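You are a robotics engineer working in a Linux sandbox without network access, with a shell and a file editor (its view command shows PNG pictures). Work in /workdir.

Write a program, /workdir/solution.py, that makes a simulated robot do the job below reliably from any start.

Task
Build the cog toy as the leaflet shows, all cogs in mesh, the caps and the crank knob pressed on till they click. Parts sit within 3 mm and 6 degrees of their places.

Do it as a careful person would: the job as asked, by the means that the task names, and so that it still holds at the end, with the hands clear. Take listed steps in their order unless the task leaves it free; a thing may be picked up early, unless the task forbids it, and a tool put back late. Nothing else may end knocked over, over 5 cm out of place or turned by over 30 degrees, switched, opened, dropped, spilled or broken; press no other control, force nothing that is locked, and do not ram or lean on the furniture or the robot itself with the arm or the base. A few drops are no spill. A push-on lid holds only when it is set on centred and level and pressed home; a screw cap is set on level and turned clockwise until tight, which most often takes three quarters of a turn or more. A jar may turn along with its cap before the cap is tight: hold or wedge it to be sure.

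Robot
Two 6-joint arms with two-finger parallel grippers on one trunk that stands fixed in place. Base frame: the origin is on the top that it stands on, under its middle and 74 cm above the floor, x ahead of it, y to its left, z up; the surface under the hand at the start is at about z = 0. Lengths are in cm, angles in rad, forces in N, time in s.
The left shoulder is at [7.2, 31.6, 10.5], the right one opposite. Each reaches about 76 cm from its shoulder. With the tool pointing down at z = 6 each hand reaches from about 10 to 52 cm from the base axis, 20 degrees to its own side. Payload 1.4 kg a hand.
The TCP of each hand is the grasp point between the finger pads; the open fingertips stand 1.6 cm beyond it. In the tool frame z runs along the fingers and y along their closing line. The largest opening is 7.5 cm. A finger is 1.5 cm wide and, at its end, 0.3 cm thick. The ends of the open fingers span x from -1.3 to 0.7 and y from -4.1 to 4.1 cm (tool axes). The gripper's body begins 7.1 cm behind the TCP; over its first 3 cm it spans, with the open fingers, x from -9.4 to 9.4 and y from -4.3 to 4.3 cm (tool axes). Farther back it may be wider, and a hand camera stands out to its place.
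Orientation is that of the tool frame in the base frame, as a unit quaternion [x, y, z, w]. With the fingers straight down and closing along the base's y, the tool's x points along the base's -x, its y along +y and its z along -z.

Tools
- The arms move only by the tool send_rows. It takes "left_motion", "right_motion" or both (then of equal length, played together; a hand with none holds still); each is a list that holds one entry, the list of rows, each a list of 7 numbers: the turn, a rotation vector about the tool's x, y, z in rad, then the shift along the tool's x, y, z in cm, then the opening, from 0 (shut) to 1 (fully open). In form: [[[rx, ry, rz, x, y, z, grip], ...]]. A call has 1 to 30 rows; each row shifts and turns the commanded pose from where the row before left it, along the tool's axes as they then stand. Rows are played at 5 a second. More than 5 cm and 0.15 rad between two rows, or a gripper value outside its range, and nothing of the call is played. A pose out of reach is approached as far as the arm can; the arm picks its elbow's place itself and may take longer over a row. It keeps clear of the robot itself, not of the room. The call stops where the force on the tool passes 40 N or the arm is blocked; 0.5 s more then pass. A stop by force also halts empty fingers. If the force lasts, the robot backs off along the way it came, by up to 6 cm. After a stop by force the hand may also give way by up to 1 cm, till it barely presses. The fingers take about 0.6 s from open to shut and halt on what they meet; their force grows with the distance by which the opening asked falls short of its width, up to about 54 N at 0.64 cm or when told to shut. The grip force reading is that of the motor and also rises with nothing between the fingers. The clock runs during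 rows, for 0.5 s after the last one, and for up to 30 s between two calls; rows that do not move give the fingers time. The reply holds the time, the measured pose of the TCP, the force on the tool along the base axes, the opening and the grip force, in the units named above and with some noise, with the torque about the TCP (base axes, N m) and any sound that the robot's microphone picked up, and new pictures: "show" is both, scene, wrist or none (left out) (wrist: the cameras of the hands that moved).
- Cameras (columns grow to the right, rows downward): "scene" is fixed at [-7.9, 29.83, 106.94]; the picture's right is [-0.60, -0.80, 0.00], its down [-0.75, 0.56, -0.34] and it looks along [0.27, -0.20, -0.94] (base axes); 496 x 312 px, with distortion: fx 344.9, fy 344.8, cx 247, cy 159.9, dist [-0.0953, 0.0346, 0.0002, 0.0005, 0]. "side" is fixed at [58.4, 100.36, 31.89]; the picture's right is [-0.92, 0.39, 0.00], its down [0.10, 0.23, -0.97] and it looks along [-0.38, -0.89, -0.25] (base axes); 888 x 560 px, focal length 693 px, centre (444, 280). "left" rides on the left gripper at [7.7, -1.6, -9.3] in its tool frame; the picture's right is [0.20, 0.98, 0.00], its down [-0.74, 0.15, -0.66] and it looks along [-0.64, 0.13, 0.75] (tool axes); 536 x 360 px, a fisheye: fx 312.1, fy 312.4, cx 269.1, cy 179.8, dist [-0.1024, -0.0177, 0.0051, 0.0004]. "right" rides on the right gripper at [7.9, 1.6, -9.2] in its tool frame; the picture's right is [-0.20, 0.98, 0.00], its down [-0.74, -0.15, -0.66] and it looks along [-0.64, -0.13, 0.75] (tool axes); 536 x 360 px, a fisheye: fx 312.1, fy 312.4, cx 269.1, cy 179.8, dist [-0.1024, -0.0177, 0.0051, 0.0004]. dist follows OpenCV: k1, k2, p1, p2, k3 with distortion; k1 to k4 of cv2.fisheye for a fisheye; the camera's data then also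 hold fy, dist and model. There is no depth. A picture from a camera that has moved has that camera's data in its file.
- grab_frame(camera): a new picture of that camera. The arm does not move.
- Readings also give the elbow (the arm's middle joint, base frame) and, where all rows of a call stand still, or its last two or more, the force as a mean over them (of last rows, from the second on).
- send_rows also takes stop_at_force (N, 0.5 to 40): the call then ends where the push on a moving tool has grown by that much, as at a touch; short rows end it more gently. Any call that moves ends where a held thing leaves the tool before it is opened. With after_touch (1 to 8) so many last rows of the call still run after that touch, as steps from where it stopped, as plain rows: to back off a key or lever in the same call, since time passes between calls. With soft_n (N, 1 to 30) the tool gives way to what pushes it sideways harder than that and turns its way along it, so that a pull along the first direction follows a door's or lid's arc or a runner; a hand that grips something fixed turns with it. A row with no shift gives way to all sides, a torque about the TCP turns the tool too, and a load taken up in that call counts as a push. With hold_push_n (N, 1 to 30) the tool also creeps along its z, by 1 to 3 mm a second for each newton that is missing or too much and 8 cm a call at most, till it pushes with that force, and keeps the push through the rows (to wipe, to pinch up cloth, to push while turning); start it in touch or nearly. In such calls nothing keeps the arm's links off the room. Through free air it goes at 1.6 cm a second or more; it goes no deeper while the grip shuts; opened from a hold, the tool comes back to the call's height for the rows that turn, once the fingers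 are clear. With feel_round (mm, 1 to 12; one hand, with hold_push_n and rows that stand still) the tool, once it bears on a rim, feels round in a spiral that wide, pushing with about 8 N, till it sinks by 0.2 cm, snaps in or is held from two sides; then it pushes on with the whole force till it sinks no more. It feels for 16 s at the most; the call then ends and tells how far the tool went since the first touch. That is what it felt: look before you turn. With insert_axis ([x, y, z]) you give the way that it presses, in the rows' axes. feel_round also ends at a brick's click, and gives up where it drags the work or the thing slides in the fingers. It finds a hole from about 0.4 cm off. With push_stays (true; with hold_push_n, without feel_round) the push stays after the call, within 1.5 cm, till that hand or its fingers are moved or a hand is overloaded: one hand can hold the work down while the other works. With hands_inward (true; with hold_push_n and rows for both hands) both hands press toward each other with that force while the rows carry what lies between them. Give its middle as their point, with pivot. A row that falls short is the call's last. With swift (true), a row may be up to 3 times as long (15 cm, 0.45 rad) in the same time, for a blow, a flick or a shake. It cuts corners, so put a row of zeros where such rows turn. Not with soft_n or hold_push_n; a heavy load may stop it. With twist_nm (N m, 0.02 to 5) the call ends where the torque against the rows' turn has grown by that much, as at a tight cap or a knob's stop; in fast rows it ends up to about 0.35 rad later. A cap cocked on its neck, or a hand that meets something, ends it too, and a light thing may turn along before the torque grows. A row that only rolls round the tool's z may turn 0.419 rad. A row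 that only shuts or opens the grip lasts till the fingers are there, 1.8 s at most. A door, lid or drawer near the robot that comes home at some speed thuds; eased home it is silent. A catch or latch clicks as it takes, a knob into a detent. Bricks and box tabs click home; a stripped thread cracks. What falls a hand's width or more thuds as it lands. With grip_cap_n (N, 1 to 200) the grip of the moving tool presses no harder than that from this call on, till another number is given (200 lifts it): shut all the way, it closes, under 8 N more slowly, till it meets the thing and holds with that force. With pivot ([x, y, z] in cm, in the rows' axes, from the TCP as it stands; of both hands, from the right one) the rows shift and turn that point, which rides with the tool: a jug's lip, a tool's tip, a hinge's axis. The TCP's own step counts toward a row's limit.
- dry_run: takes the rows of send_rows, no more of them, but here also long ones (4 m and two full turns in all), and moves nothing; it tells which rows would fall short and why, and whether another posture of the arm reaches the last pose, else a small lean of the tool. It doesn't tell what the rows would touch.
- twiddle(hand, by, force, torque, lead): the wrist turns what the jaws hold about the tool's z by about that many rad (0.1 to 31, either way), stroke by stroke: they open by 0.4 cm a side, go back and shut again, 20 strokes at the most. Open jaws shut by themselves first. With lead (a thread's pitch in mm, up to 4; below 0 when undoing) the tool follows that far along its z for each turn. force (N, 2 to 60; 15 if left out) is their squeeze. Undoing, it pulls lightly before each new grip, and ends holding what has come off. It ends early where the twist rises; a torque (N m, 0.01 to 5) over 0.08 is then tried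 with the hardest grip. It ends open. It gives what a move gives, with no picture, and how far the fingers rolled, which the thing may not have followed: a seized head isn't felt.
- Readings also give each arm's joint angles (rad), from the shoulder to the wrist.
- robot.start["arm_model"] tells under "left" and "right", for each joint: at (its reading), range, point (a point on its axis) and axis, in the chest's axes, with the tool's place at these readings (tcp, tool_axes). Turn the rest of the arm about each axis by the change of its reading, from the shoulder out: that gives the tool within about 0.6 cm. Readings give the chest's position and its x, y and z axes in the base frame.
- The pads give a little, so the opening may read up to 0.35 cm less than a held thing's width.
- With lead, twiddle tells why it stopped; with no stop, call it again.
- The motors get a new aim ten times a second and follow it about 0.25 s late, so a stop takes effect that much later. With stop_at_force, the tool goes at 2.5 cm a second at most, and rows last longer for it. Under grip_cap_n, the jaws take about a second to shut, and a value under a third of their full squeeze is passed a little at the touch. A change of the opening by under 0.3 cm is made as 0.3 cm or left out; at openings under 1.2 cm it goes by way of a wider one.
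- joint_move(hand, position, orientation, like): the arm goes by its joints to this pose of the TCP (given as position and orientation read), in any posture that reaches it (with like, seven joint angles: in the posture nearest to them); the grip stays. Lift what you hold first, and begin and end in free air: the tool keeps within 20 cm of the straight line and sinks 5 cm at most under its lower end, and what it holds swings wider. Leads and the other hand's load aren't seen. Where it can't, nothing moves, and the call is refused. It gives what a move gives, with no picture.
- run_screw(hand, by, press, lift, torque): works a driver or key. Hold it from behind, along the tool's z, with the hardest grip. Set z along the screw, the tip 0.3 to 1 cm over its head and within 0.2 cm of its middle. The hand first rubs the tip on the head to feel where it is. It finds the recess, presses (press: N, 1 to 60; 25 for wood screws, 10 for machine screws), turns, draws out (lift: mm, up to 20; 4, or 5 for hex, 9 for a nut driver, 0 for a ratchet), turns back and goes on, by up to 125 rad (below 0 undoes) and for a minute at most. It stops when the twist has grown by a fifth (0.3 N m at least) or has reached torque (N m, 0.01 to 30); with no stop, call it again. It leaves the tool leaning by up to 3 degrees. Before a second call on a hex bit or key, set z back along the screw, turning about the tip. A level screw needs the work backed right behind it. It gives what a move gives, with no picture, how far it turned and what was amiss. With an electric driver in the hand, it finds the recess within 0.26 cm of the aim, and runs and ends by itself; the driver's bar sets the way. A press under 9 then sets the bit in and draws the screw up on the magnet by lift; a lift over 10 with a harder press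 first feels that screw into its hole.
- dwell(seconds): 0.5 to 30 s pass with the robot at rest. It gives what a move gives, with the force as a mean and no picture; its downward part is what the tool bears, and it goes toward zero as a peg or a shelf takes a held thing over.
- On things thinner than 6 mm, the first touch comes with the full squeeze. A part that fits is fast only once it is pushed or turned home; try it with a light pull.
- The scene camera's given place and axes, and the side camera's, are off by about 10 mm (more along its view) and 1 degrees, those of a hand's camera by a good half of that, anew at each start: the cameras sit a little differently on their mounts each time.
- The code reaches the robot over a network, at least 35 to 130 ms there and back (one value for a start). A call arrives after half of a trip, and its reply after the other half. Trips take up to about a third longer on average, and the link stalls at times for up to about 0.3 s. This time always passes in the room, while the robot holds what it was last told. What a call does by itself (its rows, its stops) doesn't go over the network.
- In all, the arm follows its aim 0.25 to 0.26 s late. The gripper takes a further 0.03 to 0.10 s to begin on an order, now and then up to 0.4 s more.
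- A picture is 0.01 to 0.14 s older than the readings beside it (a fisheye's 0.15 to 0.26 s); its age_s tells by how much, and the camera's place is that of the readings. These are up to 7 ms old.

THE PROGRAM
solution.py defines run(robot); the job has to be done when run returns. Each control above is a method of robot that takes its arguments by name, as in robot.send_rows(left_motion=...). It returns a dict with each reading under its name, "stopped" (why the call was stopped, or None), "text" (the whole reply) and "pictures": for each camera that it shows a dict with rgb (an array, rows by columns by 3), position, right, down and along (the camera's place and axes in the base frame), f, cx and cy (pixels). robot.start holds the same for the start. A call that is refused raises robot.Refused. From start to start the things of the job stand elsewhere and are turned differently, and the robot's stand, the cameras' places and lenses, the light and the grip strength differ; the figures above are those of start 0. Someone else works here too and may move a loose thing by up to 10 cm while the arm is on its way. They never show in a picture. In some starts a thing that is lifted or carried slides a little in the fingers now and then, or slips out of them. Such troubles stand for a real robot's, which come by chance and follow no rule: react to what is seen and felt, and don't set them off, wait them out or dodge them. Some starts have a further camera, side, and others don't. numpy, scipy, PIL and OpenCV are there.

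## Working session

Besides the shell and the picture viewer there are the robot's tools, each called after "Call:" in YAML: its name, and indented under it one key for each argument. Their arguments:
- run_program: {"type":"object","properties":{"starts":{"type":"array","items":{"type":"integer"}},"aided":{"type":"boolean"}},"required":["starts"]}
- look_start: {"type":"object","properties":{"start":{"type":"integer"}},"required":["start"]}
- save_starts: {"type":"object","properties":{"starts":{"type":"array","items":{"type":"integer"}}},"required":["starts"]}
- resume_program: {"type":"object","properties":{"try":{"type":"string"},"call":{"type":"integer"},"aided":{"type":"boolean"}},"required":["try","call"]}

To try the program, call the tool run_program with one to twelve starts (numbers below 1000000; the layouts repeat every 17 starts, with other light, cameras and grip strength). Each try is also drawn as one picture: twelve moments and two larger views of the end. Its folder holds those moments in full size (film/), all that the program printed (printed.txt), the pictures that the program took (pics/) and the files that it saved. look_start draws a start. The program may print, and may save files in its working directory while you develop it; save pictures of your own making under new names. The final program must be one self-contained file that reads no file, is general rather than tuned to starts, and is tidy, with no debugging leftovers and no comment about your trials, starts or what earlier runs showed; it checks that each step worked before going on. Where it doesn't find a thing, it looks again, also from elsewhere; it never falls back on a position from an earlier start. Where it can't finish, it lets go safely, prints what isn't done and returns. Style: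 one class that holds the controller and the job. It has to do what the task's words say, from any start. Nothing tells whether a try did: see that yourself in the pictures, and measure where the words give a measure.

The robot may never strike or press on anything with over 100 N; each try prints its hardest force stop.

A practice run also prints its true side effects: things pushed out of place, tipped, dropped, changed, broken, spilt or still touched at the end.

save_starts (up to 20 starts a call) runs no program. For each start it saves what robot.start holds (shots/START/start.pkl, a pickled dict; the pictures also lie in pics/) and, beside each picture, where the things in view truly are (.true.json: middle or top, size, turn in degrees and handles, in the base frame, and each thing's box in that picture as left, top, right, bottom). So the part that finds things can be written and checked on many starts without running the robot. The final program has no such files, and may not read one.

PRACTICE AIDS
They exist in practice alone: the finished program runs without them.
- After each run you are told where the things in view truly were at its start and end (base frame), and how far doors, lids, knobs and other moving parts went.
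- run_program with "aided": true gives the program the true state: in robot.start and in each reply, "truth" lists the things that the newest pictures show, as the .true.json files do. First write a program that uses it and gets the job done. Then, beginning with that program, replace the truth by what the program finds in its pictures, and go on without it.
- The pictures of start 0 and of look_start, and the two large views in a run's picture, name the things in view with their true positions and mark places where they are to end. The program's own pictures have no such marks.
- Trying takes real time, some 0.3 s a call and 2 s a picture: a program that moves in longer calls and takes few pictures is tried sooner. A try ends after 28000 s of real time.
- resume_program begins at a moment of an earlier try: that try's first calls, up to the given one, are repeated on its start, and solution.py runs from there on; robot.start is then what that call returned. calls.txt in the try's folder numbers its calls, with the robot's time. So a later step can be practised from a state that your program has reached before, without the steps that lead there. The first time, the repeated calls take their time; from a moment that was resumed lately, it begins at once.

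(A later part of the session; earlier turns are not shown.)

View /workdir/v/a.png

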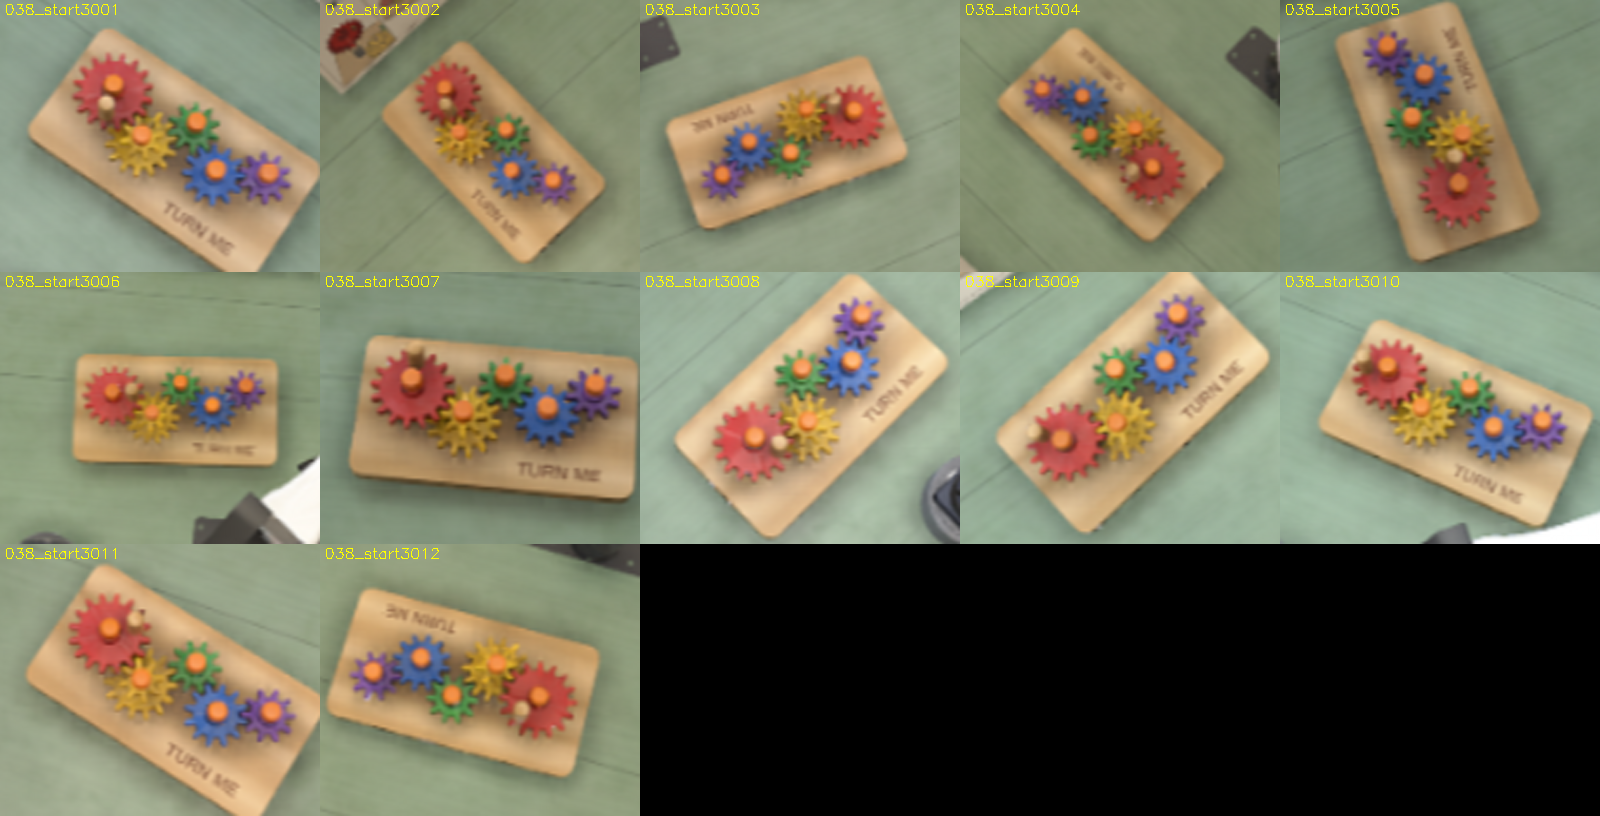

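```bash
cd /workdir; ls; ls src dev; wc -l src/*.py; cat src/final.sh; cat dev/lg.sh; cat dev/sum.sh
```

```text
dev
pics
runs
shots
solution.py
src
start0
v
dev:
__pycache__
ba.pkl
ba.py
ba2.py
ba3.pkl
ba3.py
base.py
c1.py
cmd.pkl
dl.sh
ed.py
eng.py
harvest.py
hs.py
hv
k1.py
k2.py
k3.py
kin.py
lg.sh
replay.py
resume.json
show.py
src_v0
src_v1
src_v2
src_v3
src_v4
src_v5
src_v6
src_v7
src_v8
src_v9
st.py
sum.sh
t1.py
t2.pkl
t2.py
t3.py
t_arm.py
t_ball.py
t_ball2.py
t_cal.py
t_cls.py
t_cmd.py
t_cov.py
t_end.py
t_ext.py
t_far.py
t_flip.py
t_g.py
t_h0.py
t_h1.py
t_h2.py
t_h3.py
t_h4.py
t_id.py
t_id2.py
t_inv.py
t_inv2.py
t_k.py
t_k1.py
t_map.py
t_mat.py
t_mc.py
t_mv.py
t_near.py
t_oth.py
t_out.py
t_out2.py
t_out3.py
t_out4.py
t_out5.py
t_out6.py
t_p2.py
t_p3.py
t_pin.py
t_plan.py
t_pole.py
t_pole2.py
t_press.py
t_s.py
t_s2.py
t_self.py
t_self2.py
t_self3.py
t_self4.py
t_self5.py
t_self6.py
t_sur.py
t_tmp.py
t_v.py
t_w.py
t_x.py
vis0.py

src:
a_base.py
b_ctrl.py
build.sh
c_1look.py
c_2job.py
final.sh
m_dry.py
m_flip.py
m_main.py
m_resume.py
m_stress.py
m_stress2.py
m_stress3.py
m_stress4.py
z_dev.py
   652 src/a_base.py
   364 src/b_ctrl.py
   485 src/c_1look.py
   664 src/c_2job.py
    26 src/m_dry.py
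    38 src/m_flip.py
     6 src/m_main.py
    17 src/m_resume.py
    32 src/m_stress.py
    37 src/m_stress2.py
    38 src/m_stress3.py
    38 src/m_stress4.py
    44 src/z_dev.py
  2441 total
#!/bin/bash
# writes the tidy program to $1 (default: ../solution.py)
cd /workdir/src; out=${1:-/workdir/solution.py}
cat a_base.py b_ctrl.py c_1look.py c_2job.py | grep -v '#dbg' | cat -s > /tmp/stripped.py
python - "$out" <<'P'
import re,sys
a=open('/workdir/src/a_base.py').read()+open('/workdir/src/b_ctrl.py').read()+open('/workdir/src/c_1look.py').read()+open('/workdir/src/c_2job.py').read()
t='\n'.join(l for l in a.split('\n') if '#dbg' not in l)
t=re.sub(r'\n\n\n+(?=    )','\n\n',t)
t=re.sub(r'\n{4,}','\n\n\n',t).rstrip('\n')+'\n\n\ndef run(robot):\n    CogToy(robot).run()\n'
compile(t,'s','exec');open(sys.argv[1],'w').write(t)
P
#!/bin/bash
# lg.sh run from to [exclude]
awk -v a=$2 -v b=$3 '$1>=a && $1<=b' /workdir/runs/$1/log.txt | grep -v "${4:-turned}" | sed 's/np.float..//g; s/array//g; s/the commanded pose is now the measured one//; /REPLY {.stops so far/d; s/  */ /g; s/((/(/g' | cut -c1-${5:-200}
#!/bin/bash
# sum.sh runprefix: low starts of travels, weakest fits
cd /workdir/runs; for d in $1_*; do echo -n "$d low:"; awk '$2=="travel" && $NF<-0.1 {printf " %s(%s)", $1, $NF}' $d/log.txt; echo -n " | weak:"; awk '($2=="board"&&$3<.62)||($2=="held"&&$3<.6){printf " %s %s %s,", $1,$2,$3}' $d/log.txt; echo -n " | felt $(grep -c ' felt ' $d/log.txt) search $(grep -c '== search' $d/log.txt) surveys $(grep -c ' survey ' $d/log.txt)"; echo; done
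```

```bash
cd /workdir; cat src/c_2job.py
```

```text
    # ------------------------------------------------------------ planning

    @staticmethod
    def rim_grasps(part):
        """Tool poses that would take an upturned cog by three teeth, the hand leaning outward."""
        spec = KINDS[part.kind]
        pitch = 2 * np.pi / spec.teeth
        yaw, tilt = (each.ravel() for each in np.meshgrid(np.arange(spec.teeth) * pitch, RIM_TILTS))
        out = np.outer(np.where(tilt > 0, -1, 1), (spec.radius * np.cos(pitch) + .2, 0, 0))
        return (part.pose @ flipped(part.kind) @ about('z', yaw) @ pose(out + (spec.height - .85) * UP)
                @ about('y', np.pi - tilt) @ pose(-PAD))

    @staticmethod
    def grasps(part, skew, lean, aside):
        """Tool poses that would take a part where it rests, with the hand so far turned from
        square, leaning sideways and standing aside."""
        spec, frame, count, shifts = KINDS[part.kind], part.pose, 24, [0]
        tips, lowest = spec.tips, .12 + (spec.radius + .2) * abs(np.sin(lean))
        if posture(frame) == 'lying':
            axis = frame[:3, 2]
            across = unit(np.cross(UP, axis))
            frame = pose(middle_of(part.kind, frame) - spec.radius * UP)
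            frame[:3, :3] = np.c_[axis, across, np.cross(axis, across)]
            count, tips = 2, 0
            shifts = np.unique(np.array([-1, 0, 1]) * max(0, spec.height / 2 - .85) * (abs(skew) < 1))
        elif posture(frame) == 'inverted':
            frame, tips = frame @ flipped(part.kind), 0
        elif part.kind == 'yellow cog':
            count = PINION.teeth
        yaw, tilt, shift = (each.ravel() for each in np.meshgrid(
            np.arange(count) * 2 * np.pi / count + skew, TILTS, shifts))
        turn = about('z', yaw) @ about('x', lean) @ about('y', np.pi - tilt)
        height = max(tips, lowest) - apply(turn, FINGER[0] * (1, 0, 1) - PAD)[..., 2].min(-1)
        return frame @ pose(np.c_[shift, 0 * shift, height]) @ turn @ pose((0, aside, 0) - PAD)

    def effort(self, hand, tools, rise, ground, opening, load=None):
        """How awkward it is to move between these poses and so far above them; infinite where
        it can't be done. A hand that already holds a part makes do with smaller margins."""
        least, tight = (1 * DEG, -.4) if hand.held else (3 * DEG, -.1)
        cost = np.full(len(tools), np.inf)
        which = np.flatnonzero(self.leeway(hand, self.angles_for(hand, tools, rounds=0)) > -4 * DEG)
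        if len(which):
            low, high = (self.angles_for(hand, raised(tools[which], z), rounds=1) for z in sorted((0, rise)))
            leeway = np.minimum(self.leeway(hand, low), self.leeway(hand, high))
            which, low, high, leeway = (each[leeway > least] for each in (which, low, high, leeway))
        if len(which):
            ends = np.array([low, high])
            room = self.room(hand, ends, ground, opening, load).min(0) + np.abs(tools[which, 2, 1])
            wide, body = self.room(hand, low, ground, opening + 1.5, load), body_room(hand, ends, opening).min(0)
            joints = (2 * np.exp(-leeway / (4 * DEG)) + low[:, 4] ** 2 + .1 * low[:, 5] ** 2
                      + 4 * np.exp((28 - ends[..., 2].min(0) / DEG) / 6))
            cost[which] = np.where((room > tight) & (body > -1), joints + .5 * (wide < -.1)
                                   + 2 * (room < -.1) + 1.5 * (1.8 - body).clip(0), np.inf)
            cost[which] += self.setbacks(hand, tools[which])
        return cost

    @staticmethod
    def setbacks(hand, tools):
        """The cost of what the hand has tried in vain near these poses: SETBACK for each time at the
        very same one."""
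        cost = np.zeros(len(tools))
        for failed in hand.tried:
            shift, turn = np.square(gap(tools, failed).reshape(-1, 2, 3)).sum(2).T
            cost += SETBACK * np.exp(-shift / 11) * (.11 + .89 * np.exp(-16 * turn))
        return cost

    @staticmethod
    def lift_for(part, ground):
        """How far a part has to go straight up to be free."""
        return max(HOVER, height_at(ground, part.pose[:3, 3]) + 1 - part.pose[2, 3])

    def holds(self, part, ground):
        """The ways to take a part, the best first, for each hand that can. Where the hand can not
        get squarely over it, the fingers draw it in as they shut; one that lies may also be
        taken by its ends."""
        for hand in self.hands:
            if hand.held is part:
                return [Record(hand=hand, takes=inv(part.in_hand)[None], cost=np.zeros(1),
                               width=hand.opening, openings=[hand.opening])]
        spec, lying = KINDS[part.kind], posture(part.pose) == 'lying'
        spare = (FULL_OPENING - spec.width - .9) / 2
        # Skew, lean and shift aside, and what each costs.
        plain = [(0, 0, 0, 0), (0, 0, spare, 6), (0, 0, -spare, 6)]
        if not spec.teeth:
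            lean = .26 if lying or spec.height > 1 else .15
            plain += [(0, side * lean, 0, 3 if lying else 8) for side in (-1, 1)]
        families = [(spec.width, plain)]
        if lying:
            skews = (-.5, -.3, .3, .5)
            families = [(spec.width, plain + [(skew, 0, 0, 35 * skew ** 2) for skew in skews]),
                        (spec.height, [(np.pi / 2 + skew, 0, 0, 5 * (spec.height < spec.width) + 50 * skew ** 2)
                                       for skew in (0, *skews) if abs(skew) * spec.height < 1.3])]
        by_rim, options = spec.teeth and posture(part.pose) != 'upright', []
        for (width, variants), hand in product([(THREE_TEETH, plain[:1])] if by_rim else families, self.hands):
            variants = np.array(variants)
            takes = np.array([self.rim_grasps(part) if by_rim else self.grasps(part, *variant[:3])
                              for variant in variants])
            openings = np.minimum(FULL_OPENING, width + 1.6 + 2 * np.abs(variants[:, 2]))
            levelled = raised(takes, max(0, -lowest_of(part.kind, part.pose)))
            cost = (slant(takes) / (30 * DEG)) ** 2 + variants[:, 3:] + [
                self.effort(hand, tools, self.lift_for(part, ground), ground, opening)
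                for tools, opening in zip(levelled, openings)]
            which = np.argsort(cost.min(0))[:np.isfinite(cost).any(0).sum()]
            chosen = cost.argmin(0)[which]
            if len(which):
                options.append(Record(hand=hand, takes=inv(part.pose) @ takes[chosen, which],
                                      cost=cost[chosen, which], width=width, openings=openings[chosen]))
        return options

    def plans(self, part, goals, rise, ground, on_board):
        """For each group of goals, the least awkward way for one hand to bring a part there."""
        best = [Record(cost=np.inf) for _ in goals]
        count = 6000 // goals[..., 0, 0].size + 8 if posture(part.pose) == 'upright' else None
        for option in self.holds(part, ground):
            holds = option.takes[:count]
            if option.hand.held is not part:
                holds = inv(clamped(part.kind, inv(holds)))
            tools = (goals[:, :, None] @ holds).reshape(-1, 4, 4)
            cost = self.effort(option.hand, tools, rise, ground, option.width + 1)
            cost += (slant(tools) / ((16 if on_board else 60) * DEG)) ** 2
            cost[on_board & (slant(tools) > STEEPEST)] = np.inf
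            cost = cost.reshape(*goals.shape[:2], -1) + option.cost[:count]
            cost += 12 * np.abs(wrap(slant(goals), np.pi / 2))[..., None]
            for group, table in enumerate(cost):
                goal, hold = np.unravel_index(table.argmin(), table.shape)
                if table.min() < best[group].cost:
                    best[group] = Record(cost=table.min(), hand=option.hand, take=option.takes[hold],
                                         width=option.width, opening=option.openings[hold],
                                         goal=goals[group, goal], on_board=on_board)
        return best

    def seats(self, step):
        """The poses on the board at which a step's part may end, a cog's in mesh with its mate."""
        spot, teeth = AXLES[step.axle] * (1, 1, 0), KINDS[step.kind].teeth
        fitted = {part.kind: part.seat for part in self.fitted_parts()}
        yaws = np.arange(24) * np.pi / 12
        if step.kind == 'knob':
            spot = apply(fitted['red cog'], np.array([[PIN.offset, 0, 0]]))[0] * (1, 1, 0)
        if step.kind in MATES:
            mate, count = MATES[step.kind]
            line = np.arctan2(*(spot - fitted[mate][:3, 3])[1::-1])
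            turned = count * (line - heading(fitted[mate])) - np.pi
            yaws = line + np.pi + (turned + 2 * np.pi * np.arange(teeth)) / teeth
        return pose(spot + step.height * UP, np.outer(yaws, UP))

    @staticmethod
    def span(step):
        """The height of the peg's top over the part's seat, and the height where it is let go."""
        top = PIN.height if step.kind == 'knob' else AXLES[step.axle, 2] - step.height
        return top, max(0., top - KINDS[step.kind].height - .8) if 'spacer' in step.kind else 0.

    def plan_fitting(self, part, step, ground):
        top, end = self.span(step)
        goals = raised(self.board.pose @ self.seats(step), end)
        return self.plans(part, goals[None], top + 1.6 - end, ground, True)[0]

    def free_spots(self, part, ground):
        """Bare spots on the table, spread out, the roomy ones and those between the arms first."""
        room = cv2.distanceTransform(np.uint8(ground < .3), cv2.DIST_L2, 5) * CELL
        spots = grid(np.arange(9, 48, 1.5), np.arange(-48, 49, 1.5))
        spare = height_at(room, spots) - max(KINDS[part.kind].radius, KINDS[part.kind].height / 2)
        reach = np.array([norm(spots - hand.foot, axis=1) for hand in self.hands])
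        score = np.minimum(spare, 8) - .4 * (reach.max(0) - 38).clip(0, 12)
        score[(spare < 1.5) | (reach.min(0) < 16) | (reach.min(0) > 46)] = -np.inf
        chosen = []
        while len(chosen) < 20 and np.isfinite(score.max()):
            chosen.append(spots[score.argmax()])
            score[norm(spots - chosen[-1], axis=1) < 8] = -np.inf
        return np.array(chosen).reshape(-1, 3)

    @staticmethod
    def rests(part, spots, how, leaning=True):
        """Poses over each spot from which a part would come to rest in this posture. A cog is
        not left on its edge but so far past it that it falls upright."""
        spec, stage, yaws = KINDS[part.kind], POSTURES.index(how), np.arange(12) * np.pi / 6
        if spec.teeth and how == 'lying':
            frames = resting(part.kind, spots[:, None] + max(0, 8.6 - 2 * spec.radius) * UP, yaws, 66 * DEG)
            return (frames[:, :, None] @ twins(part.kind)).reshape(len(spots), -1, 4, 4)
        tipping = np.arctan2(spec.radius, spec.height / 2)
        leans = np.array([0, .33, .44] if leaning else [0]) * (np.pi / 2 - tipping if stage else tipping)
        lean, yaw = (each.ravel() for each in np.meshgrid(leans, yaws))
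        return resting(part.kind, spots[:, None], yaw, lean + stage * np.pi / 2)

    def route(self, part, step):
        """The next move for a part: onto the board, or to a spot from which it gets on better."""
        ground, held = self.heights(without=part), any(hand.held for hand in self.hands)
        now = POSTURES.index(part.taken if held else posture(part.pose))
        ready = (held or not now) and not part.balked
        best = self.plan_fitting(part, step, ground) if ready else Record(cost=np.inf)
        spots = self.free_spots(part, ground)
        if best.cost < RELAY + 1 or not len(spots):
            return best
        for stage in range(3) if held else range(max(now - 1, 0), now + 1):
            if best.cost < RELAY + 40 * stage:
                break
            goals = self.rests(part, spots, POSTURES[stage], held or part.odd or stage != now)
            if stage and stage == now:
                goals = goals[:6].reshape(-1, goals.shape[1] // 4, 4, 4)
            for plan in sorted(self.plans(part, goals, HOVER, ground, False), key=lambda plan: plan.cost):
                plan.cost += RELAY + 40 * stage
                if plan.cost >= best.cost:
                    break
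                spot = middle_of(part.kind, plan.goal) * (1, 1, 0)
                there = Record(**{**vars(part), 'odd': False, 'pose': resting(
                    part.kind, spot, heading(plan.goal), stage * np.pi / 2)})
                if stage:
                    onward = self.plans(there, self.rests(there, spot[None], POSTURES[stage - 1]),
                                        HOVER, ground, False)[0]
                else:
                    onward = self.plan_fitting(there, step, ground)
                plan.cost += min(onward.cost, 20 + norm(spot - self.board.pose[:3, 3]) / 4)
                best = plan if plan.cost < best.cost else best
        return best

    def choose(self, step):
        """The part for a step and its next move. One that has dropped on the board goes first."""
        parts = [part for part in self.loose_parts() if part.kind == step.kind]
        doubts = [3 / (1 + part.looks) ** 2 - 3 * (part.in_hand is not None)
                  - 20 * (lowest_of(part.kind, part.pose) > 1) for part in parts]
        direct = [self.plan_fitting(part, step, self.heights(without=part)).cost
                  if posture(part.pose) == 'upright' else np.inf for part in parts]
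        far = [norm(part.pose[:3, 3] - self.board.pose[:3, 3]) / 20 for part in parts]
        for index in np.argsort(np.minimum(direct, 6 + np.array(far)) + doubts):
            plan = self.route(parts[index], step)
            if np.isfinite(plan.cost):
                break
        return parts[index], plan

    def covered(self, part):
        """Whether a part reaches under the red cog."""
        rims = apply(inv(self.board.pose) @ part.pose, drum(self.models[part.kind][0]))
        under = (norm(rims[:, :2] - AXLES[0, :2], axis=1) < KINDS['red cog'].radius - .2) & (rims[:, 2] < SEAT + 1.5)
        return under.any() and any(other.kind == 'red cog' for other in self.fitted_parts())

    def way_out(self, part):
        """The shift that best takes a part to open ground."""
        middle, ways = middle_of(part.kind, part.pose), np.c_[circle(RAKE, 24), np.zeros(24)]
        flat = self.heights(part, .2) < lowest_of(part.kind, part.pose) + .5
        room = cv2.distanceTransform(np.uint8(flat), cv2.DIST_L2, 5)
        return ways[height_at(room, np.linspace(middle, middle + ways, 6)).sum(0).argmax()]

    def plan_raking(self, part):
        """How a fingertip can best get on top of a part, and the way from there to open ground.
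        If it must, it leans and takes the part at the end that stands out."""
        ground, foot = self.heights(part, .2), lowest_of(part.kind, part.pose)
        middle, axis, way = middle_of(part.kind, part.pose), part.pose[:3, 2], self.way_out(part)
        outward = axis * (axis @ unit(way)) if posture(part.pose) == 'lying' else unit(way)
< truncated lines 249-370 >
..., below=HOVER, still=3, show='wrist')
        view = self.look(hand)
        self.measure_held(view, part)
        self.register([view])
        ground, goal = self.heights(), plan.goal @ inv(part.in_hand)
        if not np.isfinite(self.effort(hand, goal[None], HOVER, ground, hand.opening + 1, part)[0]):
            raise RuntimeError(f'there is no room to put the {part.kind} down')
        self.close_in(hand, goal, (.7,), 1)
        self.sink(hand, self.tool(hand)[2, 3] - goal[2, 3] + .2)
        lean = np.round(slant(-plan.goal) / (np.pi / 2)) * np.pi / 2
        part.pose = resting(part.kind, middle_of(part.kind, part.pose) * (1, 1, 0), heading(part.pose), lean)
        part.odd = part.balked = False
        self.let_go(hand, HOVER)
        if KINDS[part.kind].teeth and posture(part.pose) == 'lying':
            self.forget(part)

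    def find_pin(self):
        """Reads anew where the red cog has its pin, as a dropped part or a finger may turn it."""
        cog = next(part for part in self.fitted_parts() if part.kind == 'red cog')
        cog.votes, self.jostled = cog.votes.clip(-.2), False
        for view in self.views_of((self.board.pose @ cog.seat)[:3, 3] + DISC * UP, 4, 0):
            self.locate_board(view)
            self.log('  pin', np.sort(cog.votes)[-3:], heading(cog.seat) / DEG)  #dbg
            if np.sort(cog.votes)[-2] < -1.3:
                break

    def line_up(self, part, step, hand, height, twist):
        """Looks at the held part and the board together, and brings it right over its peg."""
        view = self.look(hand)
        self.measure_held(view, part)
        board = self.locate_board(view)
        if board is None:
            self.find_board(list(self.views_of(self.board.pose[:3, 3], 3)))
            raise RuntimeError('the board was not where it had been')
        seats = board @ self.seats(step)
        seat = seats[(seats[:, :3, 0] @ part.pose[:3, 0]).argmax()]
        if step.kind in MATES:
            seat = seat @ about('z', twist * 2 * np.pi / KINDS[step.kind].teeth)
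        else:
            seat = seat @ about('z', wrap(heading(part.pose) - heading(seat)))
        if norm(gap(seat, part.pose)[:2]) > 2.5:
            raise RuntimeError(f'the peg for the {step.kind} was not where it had been')
        goal = seat @ inv(part.in_hand)
        end = self.span(step)[1]
        if not np.isfinite(self.effort(hand, raised(goal, end)[None], height - end, self.heights(),
                                       hand.opening + 1)[0]):
            raise RuntimeError(f'the {step.kind} can not be put on as it is held')
        self.close_in(hand, goal, (height + .6, height + .3), .09)
        return seat

    def press_home(self, part, hand, seat, top):
        """Presses a cap or the knob on till it clicks, once it has found its peg."""
        def on_peg():
            return part.pose[2, 3] < seat[2, 3] + top - .6
        clicks = self.clicks
        self.sink(hand, part.pose[2, 3] - seat[2, 3] + .35)
        if not on_peg():
            self.feel(hand)
            self.log('  felt', gap(part.pose, seat)[:3])  #dbg
        if self.clicks == clicks and on_peg():
            self.press(hand)
            if part.kind == 'knob' and self.clicks <= clicks:
                self.jostled = True
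                raise RuntimeError('the knob did not click')

    def slide_on(self, part, step, hand, seat, top):
        """Slides a spacer or a cog down its axle; tells whether it got there."""
        def above():
            return part.pose[2, 3] - seat[2, 3]
        if self.sink(hand, above() - top + 1.1) > .65:
            self.feel(hand)
            self.log('  felt', gap(part.pose, seat)[:3])  #dbg
            if above() > top - .6:
                return False
        if step.kind in MATES and above() > .7 and self.sink(hand, above() - .3) > .55:
            return False
        end = self.span(step)[1]
        if above() > end:
            self.sink(hand, above() - end + .1)
        return above() < end + .55

    def bring_home(self, part, step, hand, seat):
        """Takes a part down its peg; tells whether it got there. A click settles that, and a
        spacer or a cog that slips from the fingers on the way may well have."""
        clicks, top = self.clicks, self.span(step)[0]
        try:
            if step.kind not in PRESSED:
                return self.slide_on(part, step, hand, seat, top)
            self.press_home(part, hand, seat, top)
        except RuntimeError:
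            if self.clicks <= clicks if step.kind in PRESSED else hand.held:
                raise
            if not hand.held:
                self.parts.append(part)
            return True
        return self.clicks > clicks

    def put_on(self, part, step, plan):
        """Puts a held part on its peg; a click or a picture tells that it sits at its place."""
        hand, top = plan.hand, self.span(step)[0]
        hover = raised(plan.goal, top + 1 - self.span(step)[1]) @ plan.take
        self.travel(hand, raised(hover, .6), below=top + 1.6 - self.span(step)[1], still=1)
        for twist in (0, 0, .25, -.25, .5):
            self.glide(hand, hover, still=2, show='wrist')
            seat = self.line_up(part, step, hand, top, twist)
            hover = raised(seat, top + 1) @ inv(part.in_hand)
            if self.bring_home(part, step, hand, seat):
                break
            self.glide(hand, raised(self.tool(hand), hover[2, 3] + .6 - self.tool(hand)[2, 3]))
        else:
            part.balked = True
            raise RuntimeError(f'the {step.kind} does not go on')
        part.seat = self.seats(step)[0]
        part.seat = part.seat @ about('z', heading(part.pose) - heading(self.board.pose @ part.seat))
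        if step.kind in PRESSED:
            self.let_go(hand, HOVER)
            return
        self.let_go(hand, hover[2, 3] + .6 - self.tool(hand)[2, 3], still=3, show='wrist')
        if not self.sits(self.look(hand), part) and not any(
                self.sits(view, part) for view in self.views_of((self.board.pose @ part.seat)[:3, 3], 3)):
            part.pose, part.seat = self.board.pose @ part.seat, None
            self.forget(part)
            raise RuntimeError(f'the {step.kind} does not sit at its place')

    def sits(self, view, part):
        board = self.locate_board(view)
        found = board is not None and self.fit_seated(view, part, board, .3)
        self.log('  check', found and (round(found.support, 2), found.count, gap(found.pose, board @ part.seat)))  #dbg
        return bool(found) and found.support > .45 and norm(gap(found.pose, board @ part.seat)[:3]) < .3

    # ------------------------------------------------------------ the job

    def count_loose(self, kind):
        return sum(part.kind == kind for part in self.loose_parts())

    def fell_into_place(self, step, views):
        """Whether a lost spacer or cog has dropped down its own axle; then it counts as put on."""
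        seat = self.seats(step)[0]
        seen, shown = self.evidence(step.kind, self.board.pose @ seat, views)
        self.log('  seat', seen, shown)  #dbg
        if step.kind in PRESSED or shown.sum() < .6 * seen.sum() + .1:
            return False
        part = self.add_part(step.kind, self.board.pose @ seat, seat)
        if any(self.sits(views[index], part) for index in np.argsort(-shown)[:3]):
            return True
        self.parts.pop()
        return False

    def lookouts(self, lost, everywhere):
        """Sets of views, taken as they are asked for: of where these parts were last seen, of the
        board if that is near and, if need be, of the whole table."""
        board = self.board.pose[:3, 3]
        for part in lost:
            spot = middle_of(part.kind, part.pose) * (1, 1, 0)
            views = list(self.views_of(spot, 3))
            yield views
            if norm(spot - board) < 20:
                yield views + list(self.views_of(board, 4))
        if everywhere:
            for hand in sorted(self.hands, key=lambda hand: -self.tool(hand)[1, 3] * hand.side):
                self.park(self.hands[1 - hand.index])
                yield [self.develop(view) for view in self.sweep(hand)]
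            yield list(self.views_of(board, 5))

    def follow_board(self, views):
        """Brings the board's place up to date, if some of these views show much of it from close by."""
        top = apply(self.board.pose, grid(np.arange(-14, 15, 2), np.arange(-7, 8, 2)) + BOARD.height * UP)
        shares = [(lookup(view.clear, pixels_of(view, top)) & (norm(top - view.camera[:3, 3], axis=1) < 32)).mean()
                  for view in views]
        good = [views[index] for index in np.argsort(shares)[::-1][:3] if shares[index] > .45]
        self.log('  follow', np.array(shares))  #dbg
        if all(self.locate_board(view) is None for view in good) and len(good) > 1:
            with suppress(RuntimeError):
                self.find_board(views)

    def search(self, step):
        """Looks for a part of a step's kind till one turns up. As a find may be a mistake, every
        third search goes on to the end."""
        lost = sorted((part for part in self.lost if part.kind == step.kind), key=lambda part: -part.looks)
        self.lost = [part for part in self.lost if part.kind != step.kind]
        self.searches += 1
        known = self.count_loose(step.kind)
        for views in self.lookouts(lost[:2], not known):
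            self.follow_board(views)
            if views and self.fell_into_place(step, views):
                return
            self.register(views, step.kind)
            if step.kind == 'knob':
                self.trace_knob(views, 1.35)
            if self.count_loose(step.kind) > known and self.searches % 3:
                return
        if step.kind == 'knob' and not self.count_loose('knob'):
            self.trace_knob(views, 1)
        if not self.count_loose(step.kind):
            raise RuntimeError(f'no {step.kind} is in sight')

    def back_off(self):
        """After a trouble, takes a hand that is down among the things straight up."""
        for hand in self.hands:
            ground = self.heights()
            for _ in range(3):
                room = self.room(hand, hand.angles, ground, hand.opening, hand.held)
                if room > 1 or self.tool(hand)[2, 3] > TRANSIT:
                    break
                try:
                    self.glide(hand, raised(self.tool(hand), 2))
                except RuntimeError:
                    break

    def advance(self, step):
        """Makes one move toward the end of a step."""
        held = next((hand.held for hand in self.hands if hand.held), None)
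        missed = any(part.kind == step.kind for part in self.lost)
        wanted = needed(step.kind, len(self.fitted_parts())) if missed else 1
        if not held and self.count_loose(step.kind) < wanted:
            self.log('== search', step.kind)  #dbg
            self.search(step)
            return
        if held and step.kind == 'knob' and self.jostled:
            self.find_pin()
            return
        part, plan = (held, self.route(held, step)) if held else self.choose(step)
        self.log('==', step.kind, step.axle, 'held' if held else 'free', part and (part.pose[:3, 3], posture(part.pose), round(plan.cost, 1)), *((plan.hand.name, 'board' if plan.on_board else plan.goal[:3, 3], 'open', round(float(plan.opening), 1), 'lean', round(float((part.pose @ plan.take)[2, 1]), 2), 'tilts', round(float(slant(part.pose @ plan.take) / DEG)), round(float(slant(plan.goal @ plan.take) / DEG))) if plan and np.isfinite(plan.cost) else ()))  #dbg
        if held and not np.isfinite(plan.cost):
            raise RuntimeError(f'there is nowhere to put the {step.kind}')
        if not held and (not np.isfinite(plan.cost)
                         or self.setbacks(plan.hand, part.pose @ plan.take[None]) > 2 * SETBACK):
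            self.rake(part)
            return
        plan.hand.tried.append((plan.goal if held else part.pose) @ plan.take)
        if not held:
            self.pick(part, plan)
        elif plan.on_board:
            self.put_on(part, step, plan)
        else:
            self.put_down(part, plan)
        plan.hand.tried.pop()

    def build(self):
        """Works through the leaflet's steps."""
        while len(self.fitted_parts()) < len(STEPS):
            done, began, troubles = len(self.fitted_parts()), self.reply['time'], []
            self.parts = [part for part in self.parts if not part.odd or needed(part.kind, done)
                          or part.seat is not None]
            self.searches, self.jostled = 0, False
            for hand in self.hands:
                hand.tried = []
            for _ in range(60):
                self.robot.checkpoint(self)  #dbg
                try:
                    self.advance(STEPS[done])
                except (RuntimeError, self.robot.Refused) as trouble:
                    self.log('TROUBLE', trouble)  #dbg
                    troubles.append(str(trouble))
                    self.back_off()
                if len(self.fitted_parts()) > done or self.reply['time'] > began + PATIENCE:
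                    break
            if len(self.fitted_parts()) == done:
                raise RuntimeError(troubles[-1] if troubles else 'no move helped')

    def set_aside(self, hand):
        """Sets down what a hand holds: on a bare spot or, failing that, right where it is."""
        part, ground = hand.held, self.heights()
        spots = self.free_spots(part, ground)
        goals = np.concatenate([self.rests(part, spots, how) for how in POSTURES]).reshape(1, -1, 4, 4)
        for _ in range(5):
            plan = hand.held and self.plans(part, goals, HOVER, ground, False)[0]
            if plan and np.isfinite(plan.cost):
                hand.tried.append(plan.goal @ plan.take)
                with suppress(RuntimeError):
                    self.put_down(part, plan)
        if hand.held:
            self.sink(hand, self.room(hand, hand.angles, ground, hand.opening, part))
            self.let_go(hand, HOVER)

    def finish(self):
        """Leaves both hands empty and out of the way."""
        for hand in sorted(self.hands, key=lambda hand: not hand.held):
            try:
                if hand.held:
                    self.set_aside(hand)
                self.park(hand)
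            except (RuntimeError, self.robot.Refused) as trouble:
                print(f'The {hand.name} hand stays where it is, because {trouble}.')

    def run(self):
        try:
            self.get_bearings()
            self.build()
        except (RuntimeError, self.robot.Refused) as trouble:
            missing = [f'{step.kind} at axle {step.axle + 1}' for step in STEPS[len(self.fitted_parts()):]]
            print(f'Stopped because {trouble}. Not put on: {", ".join(missing)}.')
        else:
            print('The cog toy is built.')
        self.finish()
```

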